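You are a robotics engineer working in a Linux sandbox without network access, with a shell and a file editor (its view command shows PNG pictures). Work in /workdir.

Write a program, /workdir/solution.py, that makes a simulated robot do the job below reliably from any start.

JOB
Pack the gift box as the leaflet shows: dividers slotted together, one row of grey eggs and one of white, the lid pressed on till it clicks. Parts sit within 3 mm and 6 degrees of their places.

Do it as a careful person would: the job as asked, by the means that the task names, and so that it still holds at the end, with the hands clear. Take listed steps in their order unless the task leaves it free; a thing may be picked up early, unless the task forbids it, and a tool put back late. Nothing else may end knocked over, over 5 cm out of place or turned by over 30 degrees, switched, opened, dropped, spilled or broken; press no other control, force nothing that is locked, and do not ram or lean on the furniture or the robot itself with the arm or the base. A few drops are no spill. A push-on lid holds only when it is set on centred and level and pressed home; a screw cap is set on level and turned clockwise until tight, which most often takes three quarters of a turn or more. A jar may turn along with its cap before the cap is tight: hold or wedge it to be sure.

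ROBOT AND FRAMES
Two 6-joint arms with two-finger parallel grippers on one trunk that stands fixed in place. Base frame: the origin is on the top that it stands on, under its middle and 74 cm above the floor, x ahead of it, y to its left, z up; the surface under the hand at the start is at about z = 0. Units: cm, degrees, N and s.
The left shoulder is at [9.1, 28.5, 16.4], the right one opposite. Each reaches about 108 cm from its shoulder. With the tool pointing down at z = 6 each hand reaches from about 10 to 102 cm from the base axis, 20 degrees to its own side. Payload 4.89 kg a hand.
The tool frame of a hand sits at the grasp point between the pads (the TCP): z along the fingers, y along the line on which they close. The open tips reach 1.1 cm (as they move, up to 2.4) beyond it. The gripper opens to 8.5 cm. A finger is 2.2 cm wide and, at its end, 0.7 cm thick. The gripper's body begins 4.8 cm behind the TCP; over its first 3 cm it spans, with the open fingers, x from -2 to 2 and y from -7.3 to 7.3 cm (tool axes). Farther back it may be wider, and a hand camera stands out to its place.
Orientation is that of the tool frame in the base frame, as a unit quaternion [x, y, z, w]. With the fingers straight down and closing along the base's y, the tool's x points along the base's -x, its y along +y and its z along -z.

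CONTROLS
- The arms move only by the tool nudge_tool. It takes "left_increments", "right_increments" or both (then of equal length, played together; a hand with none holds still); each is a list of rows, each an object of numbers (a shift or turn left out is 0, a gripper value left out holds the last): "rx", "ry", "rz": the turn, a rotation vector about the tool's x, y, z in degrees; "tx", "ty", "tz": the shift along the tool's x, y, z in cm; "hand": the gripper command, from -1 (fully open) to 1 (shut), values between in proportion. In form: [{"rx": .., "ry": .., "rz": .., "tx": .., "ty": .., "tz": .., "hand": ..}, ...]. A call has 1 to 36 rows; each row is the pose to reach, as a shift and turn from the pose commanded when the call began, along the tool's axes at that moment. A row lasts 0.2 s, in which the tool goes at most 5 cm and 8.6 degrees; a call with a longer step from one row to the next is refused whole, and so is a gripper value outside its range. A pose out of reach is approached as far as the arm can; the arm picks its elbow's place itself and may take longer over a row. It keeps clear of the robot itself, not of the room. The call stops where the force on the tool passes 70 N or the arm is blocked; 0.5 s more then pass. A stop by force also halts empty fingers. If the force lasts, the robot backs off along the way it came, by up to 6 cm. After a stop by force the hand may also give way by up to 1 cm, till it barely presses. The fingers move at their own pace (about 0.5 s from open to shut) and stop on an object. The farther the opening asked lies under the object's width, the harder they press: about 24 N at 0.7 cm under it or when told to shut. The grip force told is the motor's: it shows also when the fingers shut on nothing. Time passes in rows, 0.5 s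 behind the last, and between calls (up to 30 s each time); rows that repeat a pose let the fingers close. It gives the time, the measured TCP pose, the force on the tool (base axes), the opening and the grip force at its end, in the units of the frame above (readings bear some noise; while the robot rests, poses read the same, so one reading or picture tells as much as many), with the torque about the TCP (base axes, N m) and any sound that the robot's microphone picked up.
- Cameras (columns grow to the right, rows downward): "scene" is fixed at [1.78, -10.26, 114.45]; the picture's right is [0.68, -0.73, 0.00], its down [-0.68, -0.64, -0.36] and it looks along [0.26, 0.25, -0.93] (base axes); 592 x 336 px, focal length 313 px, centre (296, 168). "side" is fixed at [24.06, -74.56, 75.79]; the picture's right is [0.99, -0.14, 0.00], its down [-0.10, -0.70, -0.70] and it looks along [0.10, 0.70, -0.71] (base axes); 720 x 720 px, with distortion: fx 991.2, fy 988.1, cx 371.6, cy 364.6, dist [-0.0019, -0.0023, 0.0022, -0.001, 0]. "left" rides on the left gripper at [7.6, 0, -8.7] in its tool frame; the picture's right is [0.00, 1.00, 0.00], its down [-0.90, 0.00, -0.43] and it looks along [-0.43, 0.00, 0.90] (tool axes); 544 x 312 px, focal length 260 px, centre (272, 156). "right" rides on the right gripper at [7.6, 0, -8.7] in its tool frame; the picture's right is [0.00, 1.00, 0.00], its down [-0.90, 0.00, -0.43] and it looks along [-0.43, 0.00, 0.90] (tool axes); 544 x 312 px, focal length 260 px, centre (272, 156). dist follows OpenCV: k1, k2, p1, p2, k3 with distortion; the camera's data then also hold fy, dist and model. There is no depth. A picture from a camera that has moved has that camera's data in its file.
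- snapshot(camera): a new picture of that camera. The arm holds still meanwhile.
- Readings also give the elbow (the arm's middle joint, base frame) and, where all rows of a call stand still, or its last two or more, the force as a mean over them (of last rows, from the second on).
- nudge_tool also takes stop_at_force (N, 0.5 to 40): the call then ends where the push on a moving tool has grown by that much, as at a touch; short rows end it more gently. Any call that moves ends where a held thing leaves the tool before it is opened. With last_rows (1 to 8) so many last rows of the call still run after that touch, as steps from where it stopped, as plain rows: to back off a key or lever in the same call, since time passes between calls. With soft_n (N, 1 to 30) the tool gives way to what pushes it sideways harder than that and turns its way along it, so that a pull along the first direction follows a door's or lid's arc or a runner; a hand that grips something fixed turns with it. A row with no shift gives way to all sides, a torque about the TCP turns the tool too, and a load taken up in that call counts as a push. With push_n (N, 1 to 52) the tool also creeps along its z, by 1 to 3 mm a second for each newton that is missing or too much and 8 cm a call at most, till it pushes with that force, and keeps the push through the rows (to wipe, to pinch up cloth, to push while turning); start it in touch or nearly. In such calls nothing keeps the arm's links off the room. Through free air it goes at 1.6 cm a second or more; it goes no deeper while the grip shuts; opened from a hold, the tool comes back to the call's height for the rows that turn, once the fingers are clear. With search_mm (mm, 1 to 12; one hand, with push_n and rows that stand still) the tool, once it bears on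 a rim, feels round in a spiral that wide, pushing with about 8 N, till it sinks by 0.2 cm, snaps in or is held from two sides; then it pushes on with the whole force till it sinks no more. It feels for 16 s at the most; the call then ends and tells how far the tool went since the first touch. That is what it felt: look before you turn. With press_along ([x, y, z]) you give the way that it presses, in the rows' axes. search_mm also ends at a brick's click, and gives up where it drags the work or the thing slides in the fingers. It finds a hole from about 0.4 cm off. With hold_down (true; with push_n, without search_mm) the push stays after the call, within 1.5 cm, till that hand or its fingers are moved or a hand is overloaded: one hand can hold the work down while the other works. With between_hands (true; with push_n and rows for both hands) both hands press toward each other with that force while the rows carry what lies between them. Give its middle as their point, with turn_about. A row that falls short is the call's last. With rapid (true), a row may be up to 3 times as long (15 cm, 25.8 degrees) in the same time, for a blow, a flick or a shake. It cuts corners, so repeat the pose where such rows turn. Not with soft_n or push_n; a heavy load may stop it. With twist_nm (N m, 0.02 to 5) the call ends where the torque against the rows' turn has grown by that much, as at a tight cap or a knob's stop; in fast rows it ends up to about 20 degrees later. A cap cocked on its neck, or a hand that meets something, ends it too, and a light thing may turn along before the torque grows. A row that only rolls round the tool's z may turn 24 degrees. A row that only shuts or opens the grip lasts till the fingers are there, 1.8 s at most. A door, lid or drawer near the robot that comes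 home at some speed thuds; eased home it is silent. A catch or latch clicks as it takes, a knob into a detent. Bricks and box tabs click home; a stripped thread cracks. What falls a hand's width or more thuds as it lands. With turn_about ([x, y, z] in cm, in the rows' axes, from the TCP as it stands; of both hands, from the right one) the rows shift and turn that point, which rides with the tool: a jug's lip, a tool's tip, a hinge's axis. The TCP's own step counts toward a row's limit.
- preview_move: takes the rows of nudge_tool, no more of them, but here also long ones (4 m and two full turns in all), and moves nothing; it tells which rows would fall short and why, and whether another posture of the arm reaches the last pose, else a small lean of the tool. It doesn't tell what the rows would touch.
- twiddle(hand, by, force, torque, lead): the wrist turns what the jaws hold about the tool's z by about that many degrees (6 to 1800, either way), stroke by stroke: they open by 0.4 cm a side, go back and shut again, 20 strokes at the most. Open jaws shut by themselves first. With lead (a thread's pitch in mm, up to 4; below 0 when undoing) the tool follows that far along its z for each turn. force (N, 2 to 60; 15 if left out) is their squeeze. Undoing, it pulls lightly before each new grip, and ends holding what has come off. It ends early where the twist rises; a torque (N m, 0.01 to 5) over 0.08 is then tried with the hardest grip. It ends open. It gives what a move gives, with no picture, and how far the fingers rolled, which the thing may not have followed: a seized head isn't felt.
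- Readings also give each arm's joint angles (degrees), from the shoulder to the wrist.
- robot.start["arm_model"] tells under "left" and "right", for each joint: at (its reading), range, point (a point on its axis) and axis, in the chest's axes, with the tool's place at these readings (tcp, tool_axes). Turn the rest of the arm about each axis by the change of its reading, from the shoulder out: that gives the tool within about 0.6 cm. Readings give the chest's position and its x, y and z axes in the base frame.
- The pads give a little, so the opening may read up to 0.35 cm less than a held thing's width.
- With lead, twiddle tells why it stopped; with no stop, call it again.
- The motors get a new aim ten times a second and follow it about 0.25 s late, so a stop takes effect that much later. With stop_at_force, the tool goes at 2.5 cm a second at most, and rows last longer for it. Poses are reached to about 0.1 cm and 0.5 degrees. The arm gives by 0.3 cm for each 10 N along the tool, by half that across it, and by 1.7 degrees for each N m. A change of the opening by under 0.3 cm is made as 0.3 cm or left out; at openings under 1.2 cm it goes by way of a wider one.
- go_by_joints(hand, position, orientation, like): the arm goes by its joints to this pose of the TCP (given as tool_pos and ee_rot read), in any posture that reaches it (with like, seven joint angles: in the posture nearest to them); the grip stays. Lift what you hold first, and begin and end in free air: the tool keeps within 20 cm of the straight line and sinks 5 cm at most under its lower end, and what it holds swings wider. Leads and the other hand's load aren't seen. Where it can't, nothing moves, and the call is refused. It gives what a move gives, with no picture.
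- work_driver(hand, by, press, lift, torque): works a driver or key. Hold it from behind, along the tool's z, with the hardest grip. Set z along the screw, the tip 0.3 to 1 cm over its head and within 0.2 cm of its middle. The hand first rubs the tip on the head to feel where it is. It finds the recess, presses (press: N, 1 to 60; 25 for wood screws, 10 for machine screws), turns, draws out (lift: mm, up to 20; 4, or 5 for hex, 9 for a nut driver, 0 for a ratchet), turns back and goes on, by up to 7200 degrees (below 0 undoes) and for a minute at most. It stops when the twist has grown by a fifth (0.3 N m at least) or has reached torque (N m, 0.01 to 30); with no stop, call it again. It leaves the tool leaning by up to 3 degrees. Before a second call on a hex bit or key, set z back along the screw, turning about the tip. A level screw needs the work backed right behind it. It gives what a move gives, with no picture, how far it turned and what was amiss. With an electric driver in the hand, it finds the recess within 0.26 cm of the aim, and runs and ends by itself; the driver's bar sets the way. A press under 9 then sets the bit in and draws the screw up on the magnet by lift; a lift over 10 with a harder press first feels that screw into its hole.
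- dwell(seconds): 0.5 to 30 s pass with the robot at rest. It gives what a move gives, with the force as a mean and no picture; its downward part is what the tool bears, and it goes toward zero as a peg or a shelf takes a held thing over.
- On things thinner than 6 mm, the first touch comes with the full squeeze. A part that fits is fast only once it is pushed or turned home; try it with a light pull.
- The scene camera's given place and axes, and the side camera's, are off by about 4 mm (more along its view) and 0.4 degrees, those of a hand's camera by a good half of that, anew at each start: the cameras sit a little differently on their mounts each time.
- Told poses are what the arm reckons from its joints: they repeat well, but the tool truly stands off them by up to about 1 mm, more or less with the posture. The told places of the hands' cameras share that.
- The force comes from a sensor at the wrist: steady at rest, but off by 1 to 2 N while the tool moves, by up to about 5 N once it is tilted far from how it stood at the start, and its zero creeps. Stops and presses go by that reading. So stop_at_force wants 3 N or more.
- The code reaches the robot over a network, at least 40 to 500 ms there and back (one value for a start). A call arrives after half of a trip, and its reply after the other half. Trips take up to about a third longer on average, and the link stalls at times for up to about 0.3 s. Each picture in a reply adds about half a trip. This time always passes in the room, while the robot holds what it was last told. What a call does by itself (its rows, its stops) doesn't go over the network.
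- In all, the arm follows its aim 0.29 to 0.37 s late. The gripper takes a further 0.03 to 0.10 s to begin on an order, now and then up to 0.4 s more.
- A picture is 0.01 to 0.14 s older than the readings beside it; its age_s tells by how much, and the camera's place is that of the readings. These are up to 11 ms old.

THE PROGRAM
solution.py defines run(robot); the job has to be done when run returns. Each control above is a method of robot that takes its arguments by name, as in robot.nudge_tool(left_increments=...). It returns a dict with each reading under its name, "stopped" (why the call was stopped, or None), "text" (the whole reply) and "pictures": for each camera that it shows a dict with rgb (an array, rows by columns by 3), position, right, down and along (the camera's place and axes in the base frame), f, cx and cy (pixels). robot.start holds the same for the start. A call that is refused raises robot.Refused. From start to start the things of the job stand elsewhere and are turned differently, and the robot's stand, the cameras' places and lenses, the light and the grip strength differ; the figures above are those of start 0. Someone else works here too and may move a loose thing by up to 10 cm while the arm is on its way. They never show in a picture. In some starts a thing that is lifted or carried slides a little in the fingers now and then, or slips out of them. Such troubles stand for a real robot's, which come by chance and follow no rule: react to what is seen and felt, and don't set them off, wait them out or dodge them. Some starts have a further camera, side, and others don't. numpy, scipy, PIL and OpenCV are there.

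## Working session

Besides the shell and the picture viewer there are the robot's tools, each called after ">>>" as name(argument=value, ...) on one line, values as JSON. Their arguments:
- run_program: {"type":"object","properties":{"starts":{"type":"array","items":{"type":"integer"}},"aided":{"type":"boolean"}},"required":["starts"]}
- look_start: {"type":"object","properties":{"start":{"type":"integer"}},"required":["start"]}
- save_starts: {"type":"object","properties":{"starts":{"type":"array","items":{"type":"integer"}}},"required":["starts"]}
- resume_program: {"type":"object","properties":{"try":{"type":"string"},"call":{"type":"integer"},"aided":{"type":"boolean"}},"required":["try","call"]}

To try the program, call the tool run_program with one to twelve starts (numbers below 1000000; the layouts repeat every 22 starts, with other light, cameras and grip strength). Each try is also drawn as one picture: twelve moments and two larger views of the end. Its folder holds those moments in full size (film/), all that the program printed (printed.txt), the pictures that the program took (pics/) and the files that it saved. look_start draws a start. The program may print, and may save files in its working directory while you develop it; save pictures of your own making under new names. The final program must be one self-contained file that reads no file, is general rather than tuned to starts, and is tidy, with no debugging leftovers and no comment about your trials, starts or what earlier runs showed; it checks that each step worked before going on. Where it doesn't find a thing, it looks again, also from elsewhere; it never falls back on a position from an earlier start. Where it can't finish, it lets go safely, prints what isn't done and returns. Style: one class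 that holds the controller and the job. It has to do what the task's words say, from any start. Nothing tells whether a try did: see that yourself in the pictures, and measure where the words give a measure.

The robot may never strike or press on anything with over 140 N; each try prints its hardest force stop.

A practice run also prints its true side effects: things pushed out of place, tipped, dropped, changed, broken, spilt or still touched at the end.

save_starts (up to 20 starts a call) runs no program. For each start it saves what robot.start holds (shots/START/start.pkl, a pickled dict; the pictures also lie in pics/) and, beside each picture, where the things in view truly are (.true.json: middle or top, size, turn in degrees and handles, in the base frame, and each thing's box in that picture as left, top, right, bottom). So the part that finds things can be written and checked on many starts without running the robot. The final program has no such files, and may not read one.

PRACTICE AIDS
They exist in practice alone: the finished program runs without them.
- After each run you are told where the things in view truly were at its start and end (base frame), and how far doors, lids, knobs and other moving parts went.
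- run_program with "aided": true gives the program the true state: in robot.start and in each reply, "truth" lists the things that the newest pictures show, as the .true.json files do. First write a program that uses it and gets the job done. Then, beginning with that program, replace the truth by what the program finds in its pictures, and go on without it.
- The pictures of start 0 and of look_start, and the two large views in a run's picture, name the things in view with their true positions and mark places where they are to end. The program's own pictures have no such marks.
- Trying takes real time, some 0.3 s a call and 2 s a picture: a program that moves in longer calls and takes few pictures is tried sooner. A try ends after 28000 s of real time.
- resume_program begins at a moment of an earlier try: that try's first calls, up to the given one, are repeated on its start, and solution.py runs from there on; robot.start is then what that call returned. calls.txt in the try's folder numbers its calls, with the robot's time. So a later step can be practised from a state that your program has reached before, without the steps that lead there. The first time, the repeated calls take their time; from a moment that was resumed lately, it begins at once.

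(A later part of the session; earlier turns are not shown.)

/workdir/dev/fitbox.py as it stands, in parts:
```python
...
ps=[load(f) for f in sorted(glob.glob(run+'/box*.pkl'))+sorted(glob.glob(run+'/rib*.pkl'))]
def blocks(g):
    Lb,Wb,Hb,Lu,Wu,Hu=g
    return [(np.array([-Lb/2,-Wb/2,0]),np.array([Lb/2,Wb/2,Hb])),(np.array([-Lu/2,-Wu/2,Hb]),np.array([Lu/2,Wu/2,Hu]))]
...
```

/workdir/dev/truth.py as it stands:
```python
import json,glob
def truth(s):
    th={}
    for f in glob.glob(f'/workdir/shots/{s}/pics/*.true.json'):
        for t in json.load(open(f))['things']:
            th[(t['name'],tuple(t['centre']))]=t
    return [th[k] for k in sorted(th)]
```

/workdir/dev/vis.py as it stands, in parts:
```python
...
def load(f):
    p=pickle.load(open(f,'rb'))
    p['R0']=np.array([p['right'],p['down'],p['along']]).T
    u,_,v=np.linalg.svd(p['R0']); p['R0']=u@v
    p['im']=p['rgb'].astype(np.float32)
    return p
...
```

```bash
cd /workdir; cat dev/mount.py; python dev/mount.py 2>&1 | tail -12
```

```text
import sys,glob; sys.path.insert(0,'/workdir/dev')
from vis import *
for run,pat,h in (('006_start2','[LSD]*','right'),('006_start2','E*','left'),('004_start2','[bdl]*','right'),('003_start0','[bdl]*','right')):
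    o=[]
    for f in sorted(glob.glob(f'runs/{run}/{pat}.pkl')):
        p=load(f)
        if 'state' not in p: continue
        s=p['state']; R=Rot.from_quat(s[h+'_ee_rot']).as_matrix()
        M=R.T@p['R0']
        o.append(np.r_[R.T@(np.array(p['position'])-s[h+'_tool_pos']),np.degrees(np.arctan2(-M[0,2],M[2,2])),np.degrees(M[1,2]),np.degrees(M[0,0])])
    if o: print(run,h,np.round(np.median(o,0),3),np.round(np.std(o,0),3))
o=[]
for s in range(40):
    d=pickle.load(open(f'shots/{s}/start.pkl','rb'))
    for h in ('left','right'):
        R=Rot.from_quat(d[h+'_ee_rot']).as_matrix(); p=d['pictures'][h]
        o.append(np.r_[R.T@(p['position']-d[h+'_tool_pos']),R.T@p['along']])
print(np.round(np.mean(o,0),4),np.round(np.std(o,0),4))
006_start2 right [ 7.545 -0.07  -8.669 25.488 -0.051  0.044] [0.035 0.043 0.022 0.068 0.049 0.065]
006_start2 left [ 7.6100e+00  5.0000e-02 -8.6770e+00  2.5515e+01  8.0000e-03  2.9000e-02] [0.073 0.053 0.017 0.063 0.08  0.033]
004_start2 right [ 7.5490e+00 -6.0000e-03 -8.6640e+00  2.5537e+01 -1.5000e-02  3.5000e-02] [0.047 0.059 0.025 0.089 0.085 0.048]
[ 7.5616e+00 -2.8000e-03 -8.6675e+00 -4.3030e-01  1.0000e-04  9.0270e-01] [0.0739 0.0682 0.0152 0.0008 0.001  0.0004]
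```

```bash
cd /workdir; python dev/fitbox.py runs/004_start2 "[39,-0.1,87]" R | tail -14; sed 's/^def blocks/M=Rot.from_euler("y",-25.49,degrees=True).as_matrix()@np.array([[0,-1,0],[1,0,0],[0,0,1.]])\nfor p in ps:\n    s=p["state"]; R=Rot.from_quat(s["right_ee_rot"]).as_matrix(); print(np.round(R.T@(np.array(p["position"])-s["right_tool_pos"]),2),np.round(s["right_tool_pos"])); p["position"]=s["right_tool_pos"]+R@[7.56,0,-8.67]; p["R0"]=R@M\ndef blocks/' dev/fitbox.py > /tmp/fb.py; python /tmp/fb.py runs/004_start2 "[39,-0.1,87]" R | tail -28
```

```text
185 192 0.18 [-0.009 -0.024  0.012] 0.14
156 156 0.25 [-0.019  0.007  0.075] 0.19
134 157 0.32 [ 0.011 -0.006 -0.16 ] 0.27
192 192 0.22 [0.017 0.019 0.009] 0.11
123 146 0.11 [ 0.003 -0.01  -0.02 ] 0.1
152 157 0.25 [-0.015 -0.006  0.003] 0.22
191 192 0.17 [-0.001  0.044  0.011] 0.15
148 156 0.19 [-0.004  0.003  0.045] 0.16
120 157 0.24 [ 0.018 -0.014 -0.02 ] 0.2
141 150 0.14 [ 0.008 -0.001 -0.005] 0.12
146 158 0.18 [-0.017 -0.001  0.006] 0.16
73 142 0.38 [-0.014 -0.013 -0.209] 0.29
114 158 0.22 [0.003 0.009 0.008] 0.2
81 145 0.2 [ 0.006 -0.     0.143] 0.23
  1.9005e+01  1.0535e+01  3.2950e+00 -9.5000e-02] 0.26651085503154565
[ 3.8949e+01 -1.0800e-01  8.6706e+01  2.3100e-01  2.6700e-01  1.6600e-01
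  1.0600e-01 -3.1700e-01 -1.0000e-03  1.9727e+01  1.1196e+01  2.1530e+00
  1.9012e+01  1.0538e+01  3.3310e+00 -3.0100e-01] 0.23596486383746712
[ 3.8949e+01 -1.1000e-01  8.6692e+01  2.2800e-01  2.5900e-01  1.6600e-01
  9.3000e-02 -3.1300e-01  1.0000e-03  1.9727e+01  1.1202e+01  2.1670e+00
  1.9012e+01  1.0533e+01  3.3300e+00 -3.0100e-01] 0.2236747528371691
[ 3.8947e+01 -1.0900e-01  8.6704e+01  2.4000e-01  2.5600e-01  1.6000e-01
  9.0000e-02 -3.3700e-01 -1.5000e-02  1.9742e+01  1.1214e+01  2.1720e+00
  1.9013e+01  1.0529e+01  3.3380e+00 -3.4600e-01] 0.21800100066105138
144 154 0.16 [ 0.016 -0.033  0.087] 0.16
123 156 0.17 [ 0.016 -0.002 -0.008] 0.17
138 158 0.17 [0.007 0.024 0.059] 0.15
129 158 0.35 [-0.015 -0.036  0.147] 0.19
225 240 0.17 [-0.005 -0.02  -0.013] 0.15
156 156 0.32 [-0.019  0.031  0.14 ] 0.2
135 157 0.3 [-0.     0.04  -0.104] 0.23
192 192 0.13 [ 0.005  0.003 -0.026] 0.12
123 146 0.15 [-0.006 -0.004  0.03 ] 0.16
151 156 0.29 [-0.01  -0.029 -0.023] 0.24
145 148 0.31 [0.025 0.025 0.064] 0.13
148 156 0.22 [-0.008  0.002  0.045] 0.2
120 157 0.22 [ 0.007  0.001 -0.028] 0.2
141 150 0.2 [-0.015 -0.023 -0.009] 0.14
147 158 0.24 [-0.022  0.047  0.088] 0.14
73 142 0.32 [ 0.002 -0.008 -0.073] 0.28
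114 158 0.25 [-0.018  0.01  -0.01 ] 0.19
80 145 0.29 [ 0.032 -0.008  0.168] 0.22
```

```bash
mkdir -p /workdir/src; cd /workdir/src; cat > p0.py <<'E'
"""Packs the gift box: long divider, two short dividers, a grey and a white row of eggs, lid.

Lengths are in cm, angles in degrees. A pose is (x, y, z, yaw, pitch, roll). A hand's frame
has x pointing away from its camera, y along the closing line and z up the wrist, so the pose
of a hand that points straight down has no pitch and no roll.
"""
from types import SimpleNamespace

import cv2
import numpy as np
from scipy.optimize import least_squares
from scipy.spatial.transform import Rotation

HANDS = ('right', 'left')
OTHER = {'right': 'left', 'left': 'right'}
OUTWARD = {'right': -1, 'left': 1}
TO_TOOL = np.array([-1.0, 1.0, -1.0])       # hand axes to the robot's tool axes, and back
WIDEST = 8.5

# The arm as chains of spheres: radius and count for base, shoulder, upper arm, elbow,
# forearm, three wrist links, jaws and camera; then height, width and radius along a finger.
CHAINS = ((6.5, 4), (6, 4), (5, 8), (6.5, 4), (3.8, 10), (4, 4), (4, 4), (4, 5), (2.6, 3), (2.5, 2))
FINGER = np.array([(0.45, -0.65, 0.45), (0.45, 0, 0.45), (0.45, 0.65, 0.45), (1.5, -0.45, 0.7),
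                   (1.5, 0.45, 0.7), (2.8, 0, 1.1), (4.5, 0, 1.5)])
RADII = np.r_[[r for r, n in CHAINS for _ in range(n)], FINGER[:, 2], FINGER[:, 2]]
TRUNK, FOREARM, WRIST, JAWS, FINGERS = 14, 20, 34, 43, 48   # where these parts begin or end

# Obstacles are rounded blocks: pose, half size and rounding.
ROOM = (((0, 0, 2, 0, 0, 0), (0, 0, 3), 6.3),               # camera post: foot, plate, pole
        ((-2, 0, 8.6, 0, 0, 0), (9, 2.7, 1.1), 2.0),
        ((-11, 0, 54, 0, -13.8, 0), (0, 0, 46), 4.5),
        ((125, 0, 0, 0, 0, 0), (50, 200, 200), 0),          # all beyond the work top
        ((0, 117, 0, 0, 0, 0), (200, 50, 28), 0),
        ((0, -117, 0, 0, 0, 0), (200, 50, 28), 0))
BLOCKS = {'box': ((0, 0, 1.7, 0, 0, 0), (9.9, 5.65, 1.7), 0),
          'lid': ((0, 0, 1.95, 0, 0, 0), (9.9, 5.65, 1.95), 0),
          'long': ((0, 0, 0, 0, 0, 0), (9.25, 0.15, 1.4), 0),
          'short': ((0, 0, 0, 0, 0, 0), (5, 0.15, 1.4), 0),
          'grey': ((0, 0, 0, 0, 0, 0), (0.5, 0, 0), 2.25),
          'white': ((0, 0, 0, 0, 0, 0), (0.5, 0, 0), 2.25),
          'leaflet': ((16.1, 0, 8.5, 0, -54, 0), (16.4, 21, 8), 1.5)}
FREE_HEIGHT = 6.5                           # nothing loose on the top stands higher


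def matrix(pose):
    """The 4 x 4 frame of a pose, or those of an array of poses."""
    pose = np.asarray(pose, float)
    turns = Rotation.from_euler('ZYX', pose[..., 3:].reshape(-1, 3), degrees=True)
    frame = np.zeros(pose.shape[:-1] + (4, 4))
    frame[..., :3, :3] = turns.as_matrix().reshape(pose.shape[:-1] + (3, 3))
    frame[..., :3, 3] = pose[..., :3]
    frame[..., 3, 3] = 1
    return frame


def pose_of(frame):
    turns = Rotation.from_matrix(frame[..., :3, :3].reshape(-1, 3, 3))
    angles = turns.as_euler('ZYX', degrees=True).reshape(frame.shape[:-2] + (3,))
    return np.concatenate([frame[..., :3, 3], angles], -1)


def compose(outer, inner):
    """The pose in the base frame of what has the pose inner in the frame outer."""
    return pose_of(matrix(outer) @ matrix(inner))


def relative(outer, pose):
    """The pose as seen from the frame outer."""
    return pose_of(np.linalg.inv(matrix(outer)) @ matrix(pose))


def carry(frame, points):
    return points @ np.swapaxes(frame[..., :3, :3], -1, -2) + frame[..., None, :3, 3]


def raised(pose, height):
    return np.asarray(pose, float) + (0, 0, height, 0, 0, 0)


def unit(vectors):
    return vectors / (np.linalg.norm(vectors, axis=-1, keepdims=True) + 1e-12)


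def wrap(angle, period=360):
    return (angle + period / 2) % period - period / 2


def tip_length(opening):
    """How far the fingertips reach beyond the TCP at an opening."""
    return np.sqrt(5.75 ** 2 - (opening / 2 - 0.55) ** 2) - 3.3


def sphere_gaps(centres, radii, others, other_radii):
    """The least gap between two sets of spheres, for each pose."""
    squares = ((centres ** 2).sum(-1)[..., None] + (others ** 2).sum(-1)[..., None, :]
               - 2 * centres @ np.swapaxes(others, -1, -2))
    return (np.sqrt(np.abs(squares)) - radii[:, None] - other_radii).min((-1, -2))


def block_gaps(centres, radii, blocks):
    """The least gap between a set of spheres and some rounded blocks, for each pose."""
    least = np.full(centres.shape[:-2], np.inf)
    for pose, half, rounding in blocks:
        beyond = np.abs(carry(np.linalg.inv(matrix(pose)), centres)) - half
        distance = np.linalg.norm(np.maximum(beyond, 0), axis=-1) + np.minimum(beyond.max(-1), 0)
        least = np.minimum(least, (distance - rounding - radii).min(-1))
    return least


E
cat > p1.py <<'E'
    # ------------------------------------------------------------------ moving

    def pose(self, hand):
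        frame = np.eye(4)
        frame[:3, :3] = Rotation.from_quat(self.reading[hand + '_ee_rot']).as_matrix() * TO_TOOL
        frame[:3, 3] = self.reading[hand + '_tool_pos']
        return pose_of(frame)

    def opening(self, hand):
        return self.reading[hand + '_opening']

    def nudge(self, hand, rows, **options):
        self.reading = self.robot.nudge_tool(**{hand + '_increments': rows}, **options)
        return self.reading['stopped']

    def set_grip(self, hand, opening):
        self.nudge(hand, [{'hand': 1 - 2 * opening / WIDEST}])

    def rows(self, hand, path):
        """Rows that take the hand from where it is through the poses of a path."""
        steps = np.linalg.inv(matrix(self.pose(hand))) @ matrix(path)
        turns = Rotation.from_matrix(steps[:, :3, :3]).as_rotvec(degrees=True)
        values = np.c_[steps[:, :3, 3] * TO_TOOL, turns * TO_TOOL]
        return [dict(zip(('tx', 'ty', 'tz', 'rx', 'ry', 'rz'), row)) for row in values.tolist()]

    @staticmethod
    def path(corners, step=4.0):
        """Poses a row apart along straight lines through the corners, without the first."""
        legs = []
        for start, end in zip(corners, corners[1:]):
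            way = end - start
            count = int(max(np.linalg.norm(way[:3]) / step, np.abs(way[3:]).sum() / 8)) + 1
            legs.append(start + way * np.arange(1, count + 1)[:, None] / count)
        return np.concatenate(legs)

    def follow(self, hand, path, **options):
        """Moves along a path and comes to rest; tells whether the force stopped it."""
        while len(path):
            turned = np.cumsum(np.abs(np.diff(path[:, 3:], axis=0, prepend=path[:1, 3:])).sum(1))
            count = min(34, int((turned < 160).sum()))
            rows = self.rows(hand, path[:count])
            if self.nudge(hand, rows + rows[-1:] * 2, **options):
                return True
            if np.linalg.norm(self.pose(hand)[:3] - path[count - 1, :3]) > 2.5:
                raise Setback(f'the {hand} arm fell short')
            path = path[count:]
        return False

    def straight(self, hand, goal, step=2.0, **options):
        start = self.pose(hand)
        goal = np.r_[goal[:3], start[3] + wrap(goal[3] - start[3]), goal[4:]]
        return self.follow(hand, self.path([start, goal], step), **options)

    def rise(self, hand, height, step=2.0, **options):
        return self.straight(hand, raised(self.pose(hand), height), step, **options)

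    # ---------------------------------------------------------------- planning

    def arm(self, hand, poses, opening=WIDEST):
        """Sphere centres of an arm for poses of its hand, whether its joints allow each
        pose, and the bearing of its first joint."""
        frames = matrix(np.atleast_2d(poses))
        ahead, across, up, tcp = frames[:, :3].transpose(2, 0, 1)
        base = self.base[hand] + 0 * tcp
        wrist = tcp + 24.2 * up
        offset = wrist - base
        reach = np.hypot(offset[:, 0], offset[:, 1])
        bearing = (np.arctan2(offset[:, 1], offset[:, 0])
                   + OUTWARD[hand] * np.arcsin(13.4 / np.maximum(reach, 13.4)))
        out = np.c_[np.cos(bearing), np.sin(bearing), 0 * bearing]
        vertical = np.array([0, 0, 1.0])
        left = np.cross(vertical, out)
        inward = -OUTWARD[hand] * left
        link = unit(np.cross(left, up))
        bend = wrist - 10 * link
        far, high = ((bend - base) * out).sum(1), (bend - base)[:, 2]
        fold = np.arccos(np.clip((far ** 2 + high ** 2 - 42.5 ** 2 - 39.2 ** 2) / (2 * 42.5 * 39.2), -1, 1))
        lean = np.arctan2(far, high) - np.arctan2(39.2 * np.sin(fold), 42.5 + 39.2 * np.cos(fold))
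        elbow = base + 42.5 * (np.sin(lean)[:, None] * out + np.cos(lean)[:, None] * vertical)
        spin = np.arctan2((np.cross(link, ahead) * up).sum(1), (link * ahead).sum(1))
        bearing, fold, spin = np.degrees([bearing, fold, spin])
        allowed = (reach > 16) & (fold > 14) & (fold < 158) & (np.abs(bearing) < 167) & (np.abs(spin) < 171)
        knuckle = (2.9 + opening / 4) * across
        ends = ((base - 16.4 * vertical, base + 2 * vertical), (base, base + 15 * inward),
                (base + 13.8 * inward, elbow + 13.8 * inward), (elbow + 14 * inward, elbow + 2 * inward),
                (elbow + 0.7 * inward, bend - 12.7 * inward), (bend - 12.7 * inward, bend),
                (bend - 2 * link, wrist), (wrist + 2 * up, tcp + 10 * up),
                (tcp + 6.3 * up - knuckle, tcp + 6.3 * up + knuckle),
                (tcp + 11 * up - 4 * ahead, tcp + 10 * up - 8 * ahead))
        parts = [np.linspace(a, b, count, axis=1) for (a, b), (_, count) in zip(ends, CHAINS)]
        for side in (-1, 1):
            finger = np.c_[FINGER[:, 1], side * (opening / 2 + FINGER[:, 2]), FINGER[:, 0] - tip_length(opening)]
            parts.append(carry(frames, finger))
        return np.concatenate(parts, 1), allowed, bearing

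    def spheres(self, hand, poses, opening, load):
        """As arm, with the spheres of a load (its kind and its pose in the hand) and the radii."""
        centres, allowed, _ = self.arm(hand, poses, opening)
        if load is None:
            return centres, RADII, allowed
        middle, half, rounding = BLOCKS[load.kind]
        radius = half[2] + rounding
        spans = [np.linspace(-1, 1, int(h / radius) + 2) * max(h + rounding - radius, 0) for h in half[:2]]
        grid = np.unique([(x, y, middle[2]) for x in spans[0] for y in spans[1]], axis=0)
        points = carry(matrix(np.atleast_2d(poses)) @ matrix(load.grip), grid)
        return np.concatenate([centres, points], 1), np.r_[RADII, [radius] * len(grid)], allowed

    @staticmethod
    def blocks(things):
        return [(compose(t.pose, BLOCKS[t.kind][0]), *BLOCKS[t.kind][1:]) for t in things]

    def own_room(self, hand, poses, opening, load=None, floor=-9.0):
        """The room to spare between an arm and itself or what stands fixed, for each pose."""
        centres, radii, allowed = self.spheres(hand, poses, opening, load)
        gaps = [sphere_gaps(centres[:, WRIST:], radii[WRIST:], centres[:, :TRUNK], radii[:TRUNK]) - 3,
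                sphere_gaps(centres[:, JAWS:], radii[JAWS:], centres[:, FOREARM:WRIST - 4], radii[FOREARM:WRIST - 4]) - 2,
                block_gaps(centres[:, TRUNK:], radii[TRUNK:], [*ROOM, *self.blocks([self.leaflet])]),
                (centres[:, TRUNK:, 2] - radii[TRUNK:]).min(1) - floor]
        return np.where(allowed, np.min(gaps, 0), -99)

    def shared_room(self, hand, poses, opening, load, other_pose):
        """The room to spare between an arm and the other arm, for each pose."""
        centres, radii, _ = self.spheres(hand, poses, opening, load)
        return sphere_gaps(centres[:, 8:], radii[8:], self.arm(OTHER[hand], other_pose)[0], RADII) - 3.2

    def rests(self, hand):
        """High poses in which an arm can wait, the usual one first."""
        bearings = OUTWARD[hand] * np.array([50, 80, 110, 140, 164, 15])
        frames = np.array([(*self.base[hand][:2], 40, bearing, 0, 0) for bearing in bearings])
        return compose(frames, (42, -13.4 * OUTWARD[hand], 0, 0, 0, 0))

    def route(self, hand, goal, other_pose):
        """A free path from the hand's pose to a goal, or None."""
        def unwound(poses):
            bearing = self.arm(hand, poses)[2]
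            return np.c_[poses[:, :3], bearing + wrap(poses[:, 3] - bearing), poses[:, 4:]]

        def room(poses):
            state = self.opening(hand), self.load[hand]
            return np.minimum(self.own_room(hand, poses, *state, FREE_HEIGHT),
                              self.shared_room(hand, poses, *state, other_pose))

        start, goal = ends = unwound(np.array([self.pose(hand), goal]))
        least = max(min(0, room(ends).min() - 0.3), -6)
        noise = np.random.default_rng(0).normal(size=(400, 6)) * np.linspace(0.1, 1.5, 400)[:, None]
        vias = ends.mean(0) + noise * (20, 20, 10, 70, 10, 0)
        vias[:, 2] = ends[:, 2].min() + np.abs(vias[:, 2] - ends[:, 2].min())
        vias = unwound(vias)
        vias = vias[room(vias) > 0]
        ways = [[start, goal]] + [[start, via, goal] for via in vias[:20]]
        ways += [[start, raised(start, h), raised(goal, max(start[2] + h - goal[2], 0)), goal] for h in (8, 20)]
        ways += [[start, via, goal] for via in vias[20:]]
        ways += [[start, first, second, goal] for first, second in zip(vias, vias[::-1])]
        for way in ways:
            path = self.path(way)
            if room(path).min() >= least:
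                return path
        return None

    def travel(self, hand, goal, then=()):
        """Takes a hand to a goal in free air; the other arm makes way for that and for the
        poses that follow."""
        other, poses = OTHER[hand], np.array([goal, *then])
        places = [self.pose(other), *self.rests(other)]
        room = [min(self.shared_room(hand, poses, self.opening(hand), self.load[hand], place).min(), 1.5)
                for place in places]
        for index in np.argsort(np.negative(room), kind='stable'):
            path = self.route(hand, goal, places[index])
            aside = self.route(other, places[index], self.pose(hand)) if index and path is not None else []
            if path is not None and aside is not None:
                if self.follow(other, aside) or self.follow(hand, path):
                    raise Setback('an arm was stopped on its way')
                return
        raise Setback(f'no free way for the {hand} arm')

E
```

```text
(no output)
```

```bash
cd /workdir/src; cat > pc.py <<'E'
class Setback(RuntimeError):
    """A step went wrong and may be tried again."""


class Packer:
    """Controls the robot and does the job."""

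    def __init__(self, robot):
        self.robot = robot
        self.reading = robot.start
        chest = np.array(robot.start['chest position'])
        self.base = {hand: chest + robot.start['arm_model'][hand]['point'][0] for hand in HANDS}
        self.load = dict.fromkeys(HANDS)
        self.leaflet = None
        self.box = None
        self.things = []
        self.failed = []

E
cat > p3.py <<'E'
    # ---------------------------------------------------------------- choosing

    def view(self, hand, point, distance, yaws=range(0, 360, 30), pitches=(12, 0, 25, -15)):
        """Brings a hand's camera to look at a point from a distance."""
        turns = np.array([(*point, yaw, pitch, 0) for pitch in pitches for yaw in yaws])
        poses = compose(turns, (7.6 - 0.24 * distance, 0, 0.97 * distance - 8.7, 0, 0, 0))
        room = np.minimum(self.own_room(hand, poses, self.opening(hand), self.load[hand], FREE_HEIGHT), 1)
        cost = (np.abs(wrap(poses[:, 3] - self.pose(hand)[3])) / 90 + np.abs(poses[:, 4] - pitches[0]) / 8
                - 5 * room)
        if room.max() < -1:
            raise Setback(f'the {hand} camera cannot get there')
        self.travel(hand, poses[cost.argmin()])

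    @staticmethod
    def grips(kind):
        """The ways to hold a thing: the hand's pose on it, the width held, and a cost."""
        options = []
        for pitch in (0, 12, -12, 24, -24, 36, -36):
            for flip in (0, 180):
                if kind in EGGS:
                    for turn in (0, 20, -20, 40, -40, 65, -65, 90):
                        width = 2 * np.hypot(2.25 * np.cos(np.radians(turn)), 2.75 * np.sin(np.radians(turn)))
                        grip = compose((0, 0, 0, flip + turn, pitch, 0), (0, 0, tip_length(width) - 0.25, 0, 0, 0))
                        options.append((grip, width, abs(pitch) / 8 + min(abs(turn), 50) / 20))
                else:
                    along, height, width = HOLDS[kind]
                    centre = compose((0, 0, 0, flip, 0, 0), (along, 0, height - 1.7, 0, pitch, 0))
                    options.append((compose(centre, (0, 0, 1.7, 0, 0, 0)), width, abs(pitch) / 3))
        return [np.array(column) for column in zip(*options)]

    def spare_room(self, hand, poses, opening, load=None):
        """The room that an arm has at each pose when the other one rests where it is best."""
        shared = [self.shared_room(hand, poses, opening, load, rest) for rest in self.rests(OTHER[hand])]
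        return np.minimum(self.own_room(hand, poses, opening, load), np.max(shared, 0))

    def choose(self, things, spot):
        """The best thing, hand and grip for filling a spot of the box."""
        plans = []
        for thing in things:
            neighbours = self.blocks([t for t in (self.box, *self.things) if t is not thing])
            grips, widths, costs = self.grips(thing.kind)
            grasps = compose(thing.pose, grips)
            hovers = compose(grasps, (0, 0, HOVER, 0, 0, 0))
            puts = [compose(compose(self.box.pose, spot), compose((0, 0, 0, flip, 0, 0), grips)) for flip in (0, 180)]
            for hand in HANDS:
                pick = np.minimum(self.spare_room(hand, grasps, 6.5), self.spare_room(hand, hovers, 6.5))
                put = np.max([np.minimum(self.spare_room(hand, p, 5), self.spare_room(hand, raised(p, 7), 5))
                              for p in puts], 0)
                room = np.minimum(np.minimum(pick, put), 1.5)
                for index in np.flatnonzero(room > -2.5):
                    for play in (2.0, 1.1):
                        centres = self.arm(hand, grasps[index], widths[index] + play)[0]
                        gap = min(block_gaps(centres[:, JAWS:], RADII[JAWS:], neighbours)[0], 0.6)
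                        cost = (costs[index] - 3 * room[index] - 12 * gap - play + 1.2 * (hand != self.active)
                                + 6 * sum(h == hand and np.allclose(g, grips[index]) and
                                          np.linalg.norm(p - thing.pose[:3]) < 2 for h, g, p in self.failed))
                        plans.append(SimpleNamespace(cost=cost, thing=thing, hand=hand, grip=grips[index],
                                                     width=widths[index], opening=widths[index] + play,
                                                     room=room[index], gap=gap))
        if not plans:
            raise Setback(f'no arm reaches the {NAMES[things[0].kind]}')
        return min(plans, key=lambda plan: plan.cost)

E
cat > k.py <<'E'
EGGS = ('grey', 'white')
NAMES = {'long': 'long divider', 'short': 'short divider', 'grey': 'grey egg', 'white': 'white egg',
         'lid': 'lid', 'box': 'gift box'}
HOLDS = {'long': (-1.9, 2.35, 0.3), 'short': (2.3, 2.35, 0.3), 'lid': (0, 7.1, 1.6)}   # TCP x and z, width
HOVER = 10.0
SPOTS = [('long', (0, 0, 1.8, 0, 0, 0)),
         *[('short', (x, 0, 1.8, 90, 0, 0)) for x in (-3.13, 3.13)],
         *[(kind, (x, y, 2.65, 0, 0, 0)) for kind, y in zip(EGGS, (2.62, -2.62)) for x in (-6.25, 0, 6.25)],
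         ('lid', (0, 0, 2.0, 0, 0, 0))]


E
cat > stub.py <<'E'
KIND = {'long divider': 'long', 'short divider': 'short', 'grey duck egg': 'grey', 'white duck egg': 'white', 'clear lid': 'lid', 'gift box': 'box', 'leaflet': 'leaflet'}
def true_thing(t):
    k = KIND.get(t['name'])
    if k is None: return None
    p = np.r_[t['centre'], t['yaw'], 0, 0].astype(float)
    if k == 'box': p[2] -= 1.7
    if k == 'lid': p[2] -= 3.1
    if k in EGGS and p[2] < 2.35: p[2] = 2.25
    if k == 'leaflet': p = compose(p + (0, 0, -p[2], 90, 0, 0), (-9.65, 0, 0, 0, 0, 0))
    return SimpleNamespace(kind=k, pose=p, tilt=t['tilt'])
VIEWS = (('right', 42, -12), ('right', 22, -20), ('right', 38, -40), ('left', 45, 25), ('left', 22, 12), ('left', 30, 48), ('left', 2, 16))

class Truthful(Packer):
    active = 'right'
    shots = None
    def snap(self, hand, label):
        self.reading = self.robot.snapshot(camera=hand)
        if self.shots is not None:
            p = dict(self.reading['pictures'][hand]); p['png'] = cv2.imencode('.png', p.pop('rgb'))[1]
            p.update(label=label, hand=hand, reading={k: v for k, v in self.reading.items() if k not in ('pictures', 'text')}, load=self.load[hand] and (self.load[hand].kind, self.load[hand].grip))
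            self.shots.append(p)
        return self.absorb()
    def absorb(self):
        seen = [t for t in map(true_thing, self.reading['truth']) if t]
        loose = []
        for t in seen:
            if t.kind == 'leaflet': self.leaflet = t
            elif t.kind == 'box':
                if self.box is not None:
                    t.pose[3] = self.box.pose[3] + wrap(t.pose[3] - self.box.pose[3], 180)
                    if np.abs(t.pose - self.box.pose)[:2].max() > 0.35: print('BOX MOVED', self.reading['time'], self.box.pose[:4], t.pose[:4])
                self.box = t
        for t in seen:
            if t.kind in ('leaflet', 'box'): continue
            inside = self.box is not None and np.all(np.abs(relative(self.box.pose, t.pose)[:2]) < (9.5, 5.2))
            if inside or t.pose[2] > 4: continue
            loose.append(t)
        for t in loose:
            old = [o for o in self.things if o.kind == t.kind and np.linalg.norm(o.pose[:2] - t.pose[:2]) < 2.1]
            if old:
                t.pose[3] = old[0].pose[3] + wrap(t.pose[3] - old[0].pose[3], 180); old[0].pose = t.pose; old[0].tilt = t.tilt; old[0].time = self.reading['time']
            else:
                if self.reading['time'] > 0: print('NEW', self.reading['time'], t.kind, t.pose[:4], t.tilt)
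                t.time = self.reading['time']; self.things.append(t)
        return seen
    def held(self, hand, label, seen):
        load = self.load[hand]; here = self.pose(hand)
        want = compose(here, load.grip)
        c = sorted([t for t in seen if t.kind == load.kind], key=lambda t: np.linalg.norm(t.pose[:3] - want[:3]))
        if not c: print('  not seen', label); return
        t = c[0]; t.pose[3] = want[3] + wrap(t.pose[3] - want[3], 180)
        d = relative(want, t.pose)[:4]
        if np.abs(d[:3]).max() > 0.22 or abs(d[3]) > 2 or t.tilt > 4: print('  SLID', label, self.reading['time'], np.round(d, 2), 'tilt', t.tilt, 'open', self.opening(hand), 'z', t.pose[2])
        if np.abs(d[:3]).max() > 3: self.load[hand] = None; raise Setback('lost')
        t.pose[4:] = want[4:]
        if np.abs(d[:3]).max() > 0.12 or abs(d[3]) > 1: load.grip = relative(here, t.pose)
    def install(self, kind, spot, n):
        for _ in range(3):
            cands = [t for t in self.things if t.kind == kind]
            if not cands:
                self.reading = self.robot.snapshot(camera='scene'); self.absorb(); continue
            plan = self.choose(cands, spot); hand = self.active = plan.hand; thing = plan.thing
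            if self.shots is not None and hand not in self.done:
                self.done.add(hand)
                for i in range(4):
                    self.view(hand, self.box.pose[:3], (20, 30)[i % 2] + 4, [self.box.pose[3] + 45 + 90 * i]); self.snap(hand, f'cal{i}')
            if self.verbose: print(n, kind, hand, np.round(thing.pose[:4], 1), np.round(plan.grip[3:5]), 'room %.1f gap %.1f open %.1f' % (plan.room, plan.gap, plan.opening))
            self.plans.append(plan)
            self.set_grip(hand, plan.opening)
            grasp = compose(thing.pose, plan.grip)
            self.travel(hand, compose(grasp, (0, 0, HOVER, 0, 0, 0)), [grasp])
            self.snap(hand, f'{n}hover')
            if thing.time == self.reading['time'] and np.linalg.norm(compose(thing.pose, plan.grip)[:3] - grasp[:3]) < 0.6: break
            print('  GONE', kind)
            if thing.time != self.reading['time']: self.things.remove(thing)
        else: raise Setback('not found')
        grasp = compose(thing.pose, plan.grip)
        self.straight(hand, compose(grasp, (0, 0, 4.5, 0, 0, 0)))
        if self.straight(hand, grasp, stop_at_force=6): print('  touched', self.pose(hand) - grasp)
        if np.linalg.norm(self.pose(hand)[:3] - grasp[:3]) > 0.25: print('  SHORT', np.round(self.pose(hand) - grasp, 2), self.reading['text'].split('\n')[-1])
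        self.set_grip(hand, 0)
        if abs(self.opening(hand) - plan.width) > 0.3: print('  opening', self.opening(hand), plan.width)
        self.load[hand] = SimpleNamespace(kind=kind, grip=relative(self.pose(hand), thing.pose)); self.things.remove(thing)
        self.held(hand, 'gripped', self.snap(hand, f'{n}gripped'))
        self.follow(hand, self.path([self.pose(hand), raised(self.pose(hand), 2.5), raised(compose(self.pose(hand), (0, 0, 5.5, 0, 0, 0)), 2.5)], 2))
        self.held(hand, 'lifted', self.snap(hand, f'{n}lifted'))
        load = self.load[hand]
        def put(flip): return compose(compose(compose(self.box.pose, spot), (0, 0, 0, flip, 0, 0)), relative(load.grip, np.zeros(6)))
        lift = 5.4 if kind == 'lid' else 7
        flip = max((0, 180), key=lambda f: min(self.spare_room(hand, [put(f), raised(put(f), lift)], self.opening(hand), load).min(), 1.5) - abs(wrap(put(f)[3] - self.pose(hand)[3])) / 400)
        for _ in range(3):
            goal = put(flip)
            self.travel(hand, raised(goal, lift), [goal])
            self.held(hand, 'over', self.snap(hand, f'{n}over'))
            if np.linalg.norm(put(flip)[:2] - goal[:2]) < 1: break
        self.straight(hand, raised(put(flip), {'lid': 2.2}.get(kind, 3.6)))
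        self.held(hand, 'near', self.snap(hand, f'{n}near'))
        self.straight(hand, raised(put(flip), {'lid': 2.2}.get(kind, 3.6)))
        goal = put(flip)
        if kind in EGGS:
            low = (self.arm(hand, goal, self.opening(hand))[0][0, FINGERS:, 2] - RADII[FINGERS:]).min()
            if self.straight(hand, raised(goal, max(3.55 - low, 0)), 0.5, stop_at_force=5): print('  egg touched', self.pose(hand)[2] - goal[2])
        else:
            self.straight(hand, raised(goal, -1.2 if kind == 'lid' else -0.3), 0.3, stop_at_force=24 if kind == 'lid' else 5)
            if self.verbose: print('  down', np.round(self.pose(hand)[2] - goal[2], 2), self.reading[hand + '_force'], [l for l in self.reading['text'].split('\n') if 'heard' in l])
        self.snap(hand, f'{n}down')
        self.set_grip(hand, self.opening(hand) + (0.5 if kind in EGGS else 1.3)); self.load[hand] = None
        self.rise(hand, 10)
        want = compose(self.box.pose, spot)
        t = min([t for t in self.snap(hand, f'{n}after') if t.kind == kind], key=lambda t: np.linalg.norm(t.pose[:3] - want[:3]))
        d = relative(want, t.pose); d[3] = wrap(d[3], 180)
        if self.verbose: print('  placed', np.round(d[:4], 2), t.tilt)
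    verbose = True
    def pack(self):
        self.done = set(); self.plans = []
        self.absorb()
        for hand in HANDS: self.rise(hand, 38 - self.pose(hand)[2], 4)
        for hand, x, y in VIEWS:
            self.view(hand, (x, y, 0), 48); self.snap(hand, 'survey')
        for n, (kind, spot) in enumerate(SPOTS):
            for _ in range(3):
                try: self.install(kind, spot, n); break
                except Setback as e:
                    print('SETBACK', e)
                    if self.shots is None: raise
                    for h in HANDS:
                        if self.pose(h)[2] < 13: self.rise(h, 10)
                        self.snap(h, 'setback')
        self.travel(self.active, self.rests(self.active)[0])

def run(robot):
    import pickle
    np.set_printoptions(suppress=True, linewidth=200)
    p = Truthful(robot); p.shots = []
    try: p.pack()
    finally: pickle.dump(p.shots, open('shots.pkl', 'wb'))
E
cat p0.py k.py pc.py p1.py p3.py stub.py > ../solution.py
cat > ../dev/fake.py <<'E'
import sys,time,pickle,copy; sys.path[:0]=['/workdir','/workdir/dev']
import numpy as np
from scipy.spatial.transform import Rotation as Rot
import solution as S
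from truth import truth
class Fake:
    def __init__(s,n,things=None):
        s.start=pickle.load(open(f'/workdir/shots/{n}/start.pkl','rb')); s.start['truth']=s.truth=things or copy.deepcopy(truth(n)); s.r=dict(s.start); s.held={}; s.rows=0
    def nudge_tool(s,stop_at_force=None,**k):
        (key,rows),=k.items(); h=key.split('_')[0]; assert 1<=len(rows)<=36
        r=s.r=dict(s.r); p0=np.array(r[h+'_tool_pos']); R0=Rot.from_quat(r[h+'_ee_rot']); pp,RR=p0,R0; s.rows+=len(rows)
        for w in rows:
            p=p0+R0.apply([w.get(a,0) for a in('tx','ty','tz')]); R=R0*Rot.from_rotvec([w.get(a,0) for a in('rx','ry','rz')],degrees=True)
            assert np.linalg.norm(p-pp)<5 and np.degrees((RR.inv()*R).magnitude())<8.6
            pp,RR=p,R
            if 'hand' in w:
                o=(1-w['hand'])*4.25; s.held.pop(h,None)
                if o<.1:
                    t=min((t for t in s.truth if t['name'] in S.KIND and t['name']!='gift box'),key=lambda t:np.linalg.norm(np.array(t['centre'])-p+[0,0,2]))
                    s.held[h]=t; o={'c':1.6,'l':.3,'s':.3}.get(t['name'][0],4.5)
                r[h+'_opening']=o
        if h in s.held:
            t=s.held[h]; D=R*R0.inv(); t['centre']=list(p+D.apply(np.array(t['centre'])-p0)); v=D.apply([np.cos(np.radians(t['yaw'])),np.sin(np.radians(t['yaw'])),0]); t['yaw']=np.degrees(np.arctan2(v[1],v[0]))
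        r[h+'_tool_pos']=list(p); r[h+'_ee_rot']=list(R.as_quat()); r['time']+=.2*len(rows)+.5; return r
    def snapshot(s,camera):
        s.r=dict(s.r); s.r['time']+=.1; return s.r
if __name__=='__main__':
    np.set_printoptions(suppress=True,linewidth=200)
    for n in map(int,sys.argv[1:]):
        f=Fake(n); p=S.Truthful(f); p.verbose=False; t=time.time()
        try: p.pack()
        except S.Setback as e: print('FAIL',e,len(p.plans))
        print(n,'cpu %.0f sim %.0f'%(time.time()-t,f.r['time']),' '.join('%s%d/%d%s'%(q.hand[0],S.wrap(q.grip[3]+.1,180),q.grip[4],'(r%.1f g%.1f)'%(q.room,q.gap) if q.room<1 or q.gap<.4 else '') for q in p.plans))
E
cd ..; python dev/fake.py 0 1 2 3 2>&1 | tail -40
```

```text
NEW 27.700000000000003 long [ 48.9 -25.    2.4 -87. ] 0
NEW 48.40000000000002 short [ 40.5 -25.4   2.4 -87. ] 0
NEW 82.3 short [ 44.7 -25.2   2.4 -87. ] 0
Traceback (most recent call last):
  File "/workdir/dev/fake.py", line 31, in <module>
    try: p.pack()
         ~~~~~~^^
  File "/workdir/solution.py", line 498, in pack
    try: self.install(kind, spot, n); break
         ~~~~~~~~~~~~^^^^^^^^^^^^^^^
  File "/workdir/solution.py", line 459, in install
    self.load[hand] = SimpleNamespace(kind=kind, grip=relative(self.pose(hand), thing.pose)); self.things.remove(thing)
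                                                                                              ~~~~~~~~~~~~~~~~~~^^^^^^^
ValueError: The truth value of an array with more than one element is ambiguous. Use a.any() or a.all()
```

```bash
cd /workdir/src; sed -i 's/Setback/RuntimeError/g' p1.py p3.py stub.py ../dev/fake.py; sed -i 's/S\.RuntimeError/RuntimeError/' ../dev/fake.py; sed -i '1,4d' pc.py; sed -i 's/self.things.remove(thing)/self.things = [t for t in self.things if t is not thing]/' stub.py; sed -i "s/if self.reading\['time'\] > 0: print('NEW'/if self.reading['time'] > 0 and self.verbose: print('NEW'/" stub.py; cat p0.py k.py pc.py p1.py p3.py stub.py > ../solution.py; cd ..; (python dev/fake.py $(seq 0 2 21) > /tmp/f1.txt 2>&1 &  python dev/fake.py $(seq 1 2 21) > /tmp/f2.txt 2>&1; wait); cat /tmp/f1.txt /tmp/f2.txt
```

```text
  GONE grey
  GONE grey
  opening 4.5 4.937788888932509
  GONE white
  GONE white
  opening 4.5 5.3351605457036335
SETBACK no free way for the left arm
FAIL no free way for the left arm 14
0 cpu 29 sim 258 r0/0 r0/0 r0/0 r0/0 r0/0 r0/0 r0/0 r-39/0 r0/0 r0/0 r0/0 r0/0 r-64/-12 l0/0
  GONE white
  GONE white
2 cpu 12 sim 270 r0/0 r0/0 r0/0 r0/0 r0/0 r0/0 r0/0 r0/0 r0/0 r0/0 l0/0 l0/0
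  GONE grey
  GONE grey
  GONE white
  GONE white
  opening 4.5 5.3351605457036335
4 cpu 13 sim 278 r0/0 r0/0 r0/0 r0/0 r0/0 r0/0 r0/0 l0/0 l0/0 l0/0 r0/0 r0/0 r-64/0 r0/0
  SLID gripped 145.09999999999985 [ 0. -0.  0. -0.] tilt 5 open 4.5 z 2.7
  SLID lifted 147.09999999999985 [ 0. -0.  0. -0.] tilt 5 open 4.5 z 10.700000000000003
  SLID over 156.19999999999985 [ 0. -0.  0.  0.] tilt 5 open 4.5 z 9.65
  SLID near 157.59999999999985 [ 0. -0.  0.  0.] tilt 5 open 4.5 z 6.25
6 cpu 12 sim 260 r0/0 r0/0 r0/0 r0/0 r0/0 r0/0 r0/0 r0/0 r0/0 r0/0
  SLID gripped 114.79999999999993 [ 0. -0.  0. -0.] tilt 5 open 4.5 z 2.7
  SLID lifted 116.79999999999993 [ 0. -0.  0. -0.] tilt 5 open 4.5 z 10.7
  SLID over 125.89999999999992 [ 0. -0.  0.  0.] tilt 5 open 4.5 z 9.649999999999997
  SLID near 127.29999999999991 [ 0. -0.  0.  0.] tilt 5 open 4.5 z 6.25
  GONE grey
  GONE grey
  SLID gripped 182.39999999999975 [-0.  0.  0. -0.] tilt 5 open 4.5 z 2.7
  SLID lifted 184.39999999999975 [-0.  0.  0. -0.] tilt 5 open 4.5 z 10.700000000000003
  SLID over 187.59999999999974 [-0.  0.  0.  0.] tilt 5 open 4.5 z 9.649999999999997
  SLID near 188.99999999999974 [-0.  0.  0.  0.] tilt 5 open 4.5 z 6.25
  GONE white
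  GONE white
8 cpu 13 sim 292 r0/0(r0.4 g0.6) r0/0 r0/0 r0/0 r0/0 r0/0 r0/0 l0/0 l0/0 l0/0 l0/0 l0/0 r0/0 r0/0
  SLID gripped 140.29999999999984 [-0. -0.  0. -0.] tilt 115 open 4.5 z 2.25
  SLID lifted 142.29999999999984 [ 0.   -0.    0.05 -0.  ] tilt 115 open 4.5 z 10.3
  SLID over 145.09999999999982 [ 0.    0.    0.05 -0.  ] tilt 115 open 4.5 z 9.699999999999998
  SLID near 146.49999999999983 [ 0.    0.    0.05 -0.  ] tilt 115 open 4.5 z 6.300000000000001
  GONE white
  GONE white
10 cpu 12 sim 292 r0/0 r0/0(r0.3 g0.6) r0/0 r0/0 r0/0 r0/0 r0/0 r0/0 r0/0 r0/0 l0/0 l0/0
  GONE grey
  GONE grey
12 cpu 12 sim 267 r0/0 r0/0 r0/0 r0/0 r0/0 r0/0 r0/0 l0/0 l0/0 l0/0 l0/0 l0/0
  GONE grey
  GONE grey
  GONE white
  GONE white
  SLID gripped 247.19999999999956 [0. 0. 0. 0.] tilt 31 open 4.5 z 2.25
  SLID lifted 249.19999999999956 [0.   0.   0.05 0.  ] tilt 31 open 4.5 z 10.179811804035936
  SLID over 251.79999999999956 [0.   0.   0.05 0.  ] tilt 31 open 4.5 z 9.699999999999996
  SLID near 253.19999999999956 [0.   0.   0.05 0.  ] tilt 31 open 4.5 z 6.300000000000001
14 cpu 13 sim 289 r0/0 r0/0 r0/0 r0/0 r0/0 r0/0 r0/0 l0/0 l0/0 l0/0 l0/0 l0/0 r0/-12 r0/0
  GONE white
16 cpu 11 sim 277 r0/0 r0/0 r0/0 r0/0 r0/0 r0/0 r0/0 r0/0 l0/0 l0/0 l0/0
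  GONE grey
  GONE grey
  GONE white
  GONE white
18 cpu 12 sim 317 r0/0 r0/0 r0/0 r0/0 r0/0 r0/0 r0/0 l0/0 l0/0 l0/0 l0/0 l0/0 r0/0 l0/0
20 cpu 11 sim 255 r0/0 r0/0 r0/0 r0/0 r0/0 r0/0 r0/0 r0/0 r0/0 r0/0
  GONE grey
  SLID gripped 127.79999999999994 [0. 0. 0. 0.] tilt 120 open 4.5 z 2.25
  SLID lifted 129.79999999999993 [0.   0.   0.05 0.  ] tilt 120 open 4.5 z 10.3
  SLID over 132.99999999999991 [ 0.   -0.    0.05 -0.  ] tilt 120 open 4.5 z 9.699999999999998
  SLID near 134.39999999999992 [ 0.   -0.    0.05 -0.  ] tilt 120 open 4.5 z 6.299999999999997
  GONE grey
1 cpu 11 sim 259 r0/0 r0/0 r0/0 r0/0 r0/0 r20/0 r20/0 r-19/0 r0/0 r0/0 r0/0 l0/0
  GONE white
  GONE white
3 cpu 13 sim 269 r0/0 r0/0 r0/0 r0/0 r0/0 r0/0 r0/0 r0/0 r0/0 r0/0 r-19/0 l0/0
  GONE white
  GONE white
  opening 4.5 4.937788888932509
5 cpu 14 sim 295 r0/0 r0/0 r0/0 r0/0 r0/0 r0/0 r0/0 r0/0 r0/0 r0/0 r40/0 l0/0
  GONE grey
  GONE grey
  opening 4.5 5.5
  GONE white
  GONE white
7 cpu 13 sim 281 r0/0 r0/0 r0/0 r0/0 r0/0 r0/12 r0/12 l-89/0 l0/0 l0/0 l0/0 l0/0 l0/12 l0/0
  GONE grey
  GONE grey
9 cpu 13 sim 264 r0/0 r0/0 r0/0 r0/0 r0/0 r0/0 r0/0 l0/0 l0/0 l0/0 l0/0 l0/0
  GONE grey
  GONE grey
  opening 4.5 5.5
11 cpu 13 sim 258 r0/0 r0/0 r0/0 r0/0 r0/0 r0/0 r0/0 r-89/0 r0/0 r0/0 r0/0 l0/0(r0.5 g0.6)
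  GONE white
  GONE white
  opening 4.5 4.937788888932509
  SLID gripped 236.1999999999996 [ 0.  0.  0. -0.] tilt 150 open 4.5 z 2.25
  SLID lifted 238.1999999999996 [ 0.    0.    0.05 -0.  ] tilt 150 open 4.5 z 10.299999999999999
  SLID over 240.79999999999959 [0.   0.   0.05 0.  ] tilt 150 open 4.5 z 9.7
  SLID near 242.1999999999996 [-0.    0.    0.05  0.  ] tilt 150 open 4.5 z 6.299999999999999
13 cpu 13 sim 273 r0/0 r0/0 r0/0 r0/0 r0/0 r0/0 r0/0 r0/0 r0/0 r0/0 r40/0 r0/0
  GONE grey
  GONE grey
15 cpu 12 sim 276 r0/0(r0.2 g0.6) r0/0 r0/0 r0/0 r0/0 r0/0 r0/0 r0/12 r0/0 r0/0 r0/0 r0/0
  GONE grey
  GONE grey
  SLID gripped 202.59999999999968 [0. 0. 0. 0.] tilt 5 open 4.5 z 2.7
  SLID lifted 204.59999999999968 [0. 0. 0. 0.] tilt 5 open 4.5 z 10.7
  SLID over 213.69999999999968 [ 0.  0.  0. -0.] tilt 5 open 4.5 z 9.65
  SLID near 215.09999999999968 [ 0.  0.  0. -0.] tilt 5 open 4.5 z 6.25
17 cpu 11 sim 267 r0/0 r0/0 r0/0 r0/0 r0/0 r0/0 r0/0 l20/36 l0/0 l0/0 l0/0 l0/0
19 cpu 12 sim 231 r0/0 r0/0 r0/0 r0/0 r0/0 r0/0 r0/0 r0/0 r0/0 r0/0
  GONE grey
  GONE grey
  GONE white
  GONE white
21 cpu 12 sim 290 r0/0 r0/0 r0/0 r0/0 r0/0 r0/0 r0/0 r0/12 r0/0 r0/0 r0/0 r0/0 l0/0 l0/0
```

```bash
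cd /workdir/src; python - <<'E'
s=open('stub.py').read()
s=s.replace("            if inside or t.pose[2] > 4: continue\n","            if inside or t.pose[2] > 4 or any(l and l.kind == t.kind and np.linalg.norm(compose(self.pose(h), l.grip)[:3] - t.pose[:3]) < 2 for h, l in self.load.items()): continue\n")
s=s.replace("or t.tilt > 4:","or abs(t.tilt - load.tilt) > 3:").replace("grip=relative(self.pose(hand), thing.pose))","grip=relative(self.pose(hand), thing.pose), tilt=thing.tilt)").replace("'tilt', t.tilt, 'open'","'tilt', load.tilt, t.tilt, 'open'")
open('stub.py','w').write(s)
E
cat p0.py k.py pc.py p1.py p3.py stub.py > ../solution.py; cd ..; cat > /tmp/d.py <<'E'
import sys; sys.path.insert(0,'/workdir/dev')
from fake import *
np.set_printoptions(suppress=True,linewidth=200,precision=1)
f=Fake(0); p=S.Truthful(f); p.verbose=False
old=p.route
def route(h,g,o):
    r=old(h,g,o)
    if r is None: print('noroute',h,p.pose(h),g,o, p.own_room(h,[p.pose(h),g],p.opening(h),p.load[h],6.5),p.shared_room(h,[p.pose(h),g],p.opening(h),p.load[h],o))
    return r
p.route=route
try: p.pack()
except RuntimeError as e: print(e)
print(p.rests('left'),p.own_room('left',p.rests('left'),8.5))
E
python /tmp/d.py
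```

```text
  opening 4.5 4.937788888932509
  opening 4.5 5.3351605457036335
noroute left [-30.7  66.5  40.  164.    0.    0. ] [ 15.2 -26.8  17.1 163.    0.    0. ] [   4.2  -86.    40.  -110.     0.     0. ] [9.7 8.3] [62.2  2.7]
noroute left [-30.7  66.5  40.  164.    0.    0. ] [ 15.2 -26.8  17.1 163.    0.    0. ] [ -17.6  -79.3   40.  -140.     0.     0. ] [9.7 8.3] [65.   2.7]
noroute left [-30.7  66.5  40.  164.    0.    0. ] [ 15.2 -26.8  17.1 163.    0.    0. ] [ -30.7  -66.4   40.  -164.     0.     0. ] [9.7 8.3] [67.9  2.7]
noroute left [-30.7  66.5  40.  164.    0.    0. ] [ 15.2 -26.8  17.1 163.    0.    0. ] [  31.8    7.    15.8 -142.   -12.     0. ] [9.7 8.3] [29.  -2.6]
noroute left [-30.7  66.5  40.  164.    0.    0. ] [ 15.2 -26.8  17.1 163.    0.    0. ] [ 26.5 -81.   40.  -80.    0.    0. ] [9.7 8.3] [59.  -2.9]
noroute left [-30.7  66.5  40.  164.    0.    0. ] [ 15.2 -26.8  17.1 163.    0.    0. ] [ 50.  -39.9  40.  -15.    0.    0. ] [9.7 8.3] [53.3 -5.5]
noroute left [-30.7  66.5  40.  164.    0.    0. ] [ 15.2 -26.8  17.1 163.    0.    0. ] [ 43.3 -65.6  40.  -50.    0.    0. ] [9.7 8.3] [53.7 -8.5]
SETBACK no free way for the left arm
no free way for the left arm
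[[ 43.3  65.6  40.   50.    0.    0. ]
 [ 26.5  81.   40.   80.    0.    0. ]
 [  4.2  86.1  40.  110.    0.    0. ]
 [-17.6  79.3  40.  140.    0.    0. ]
 [-30.7  66.5  40.  164.    0.    0. ]
 [ 50.   39.9  40.   15.    0.    0. ]] [10.9 10.9 10.9 10.9 10.9 10.9]
```

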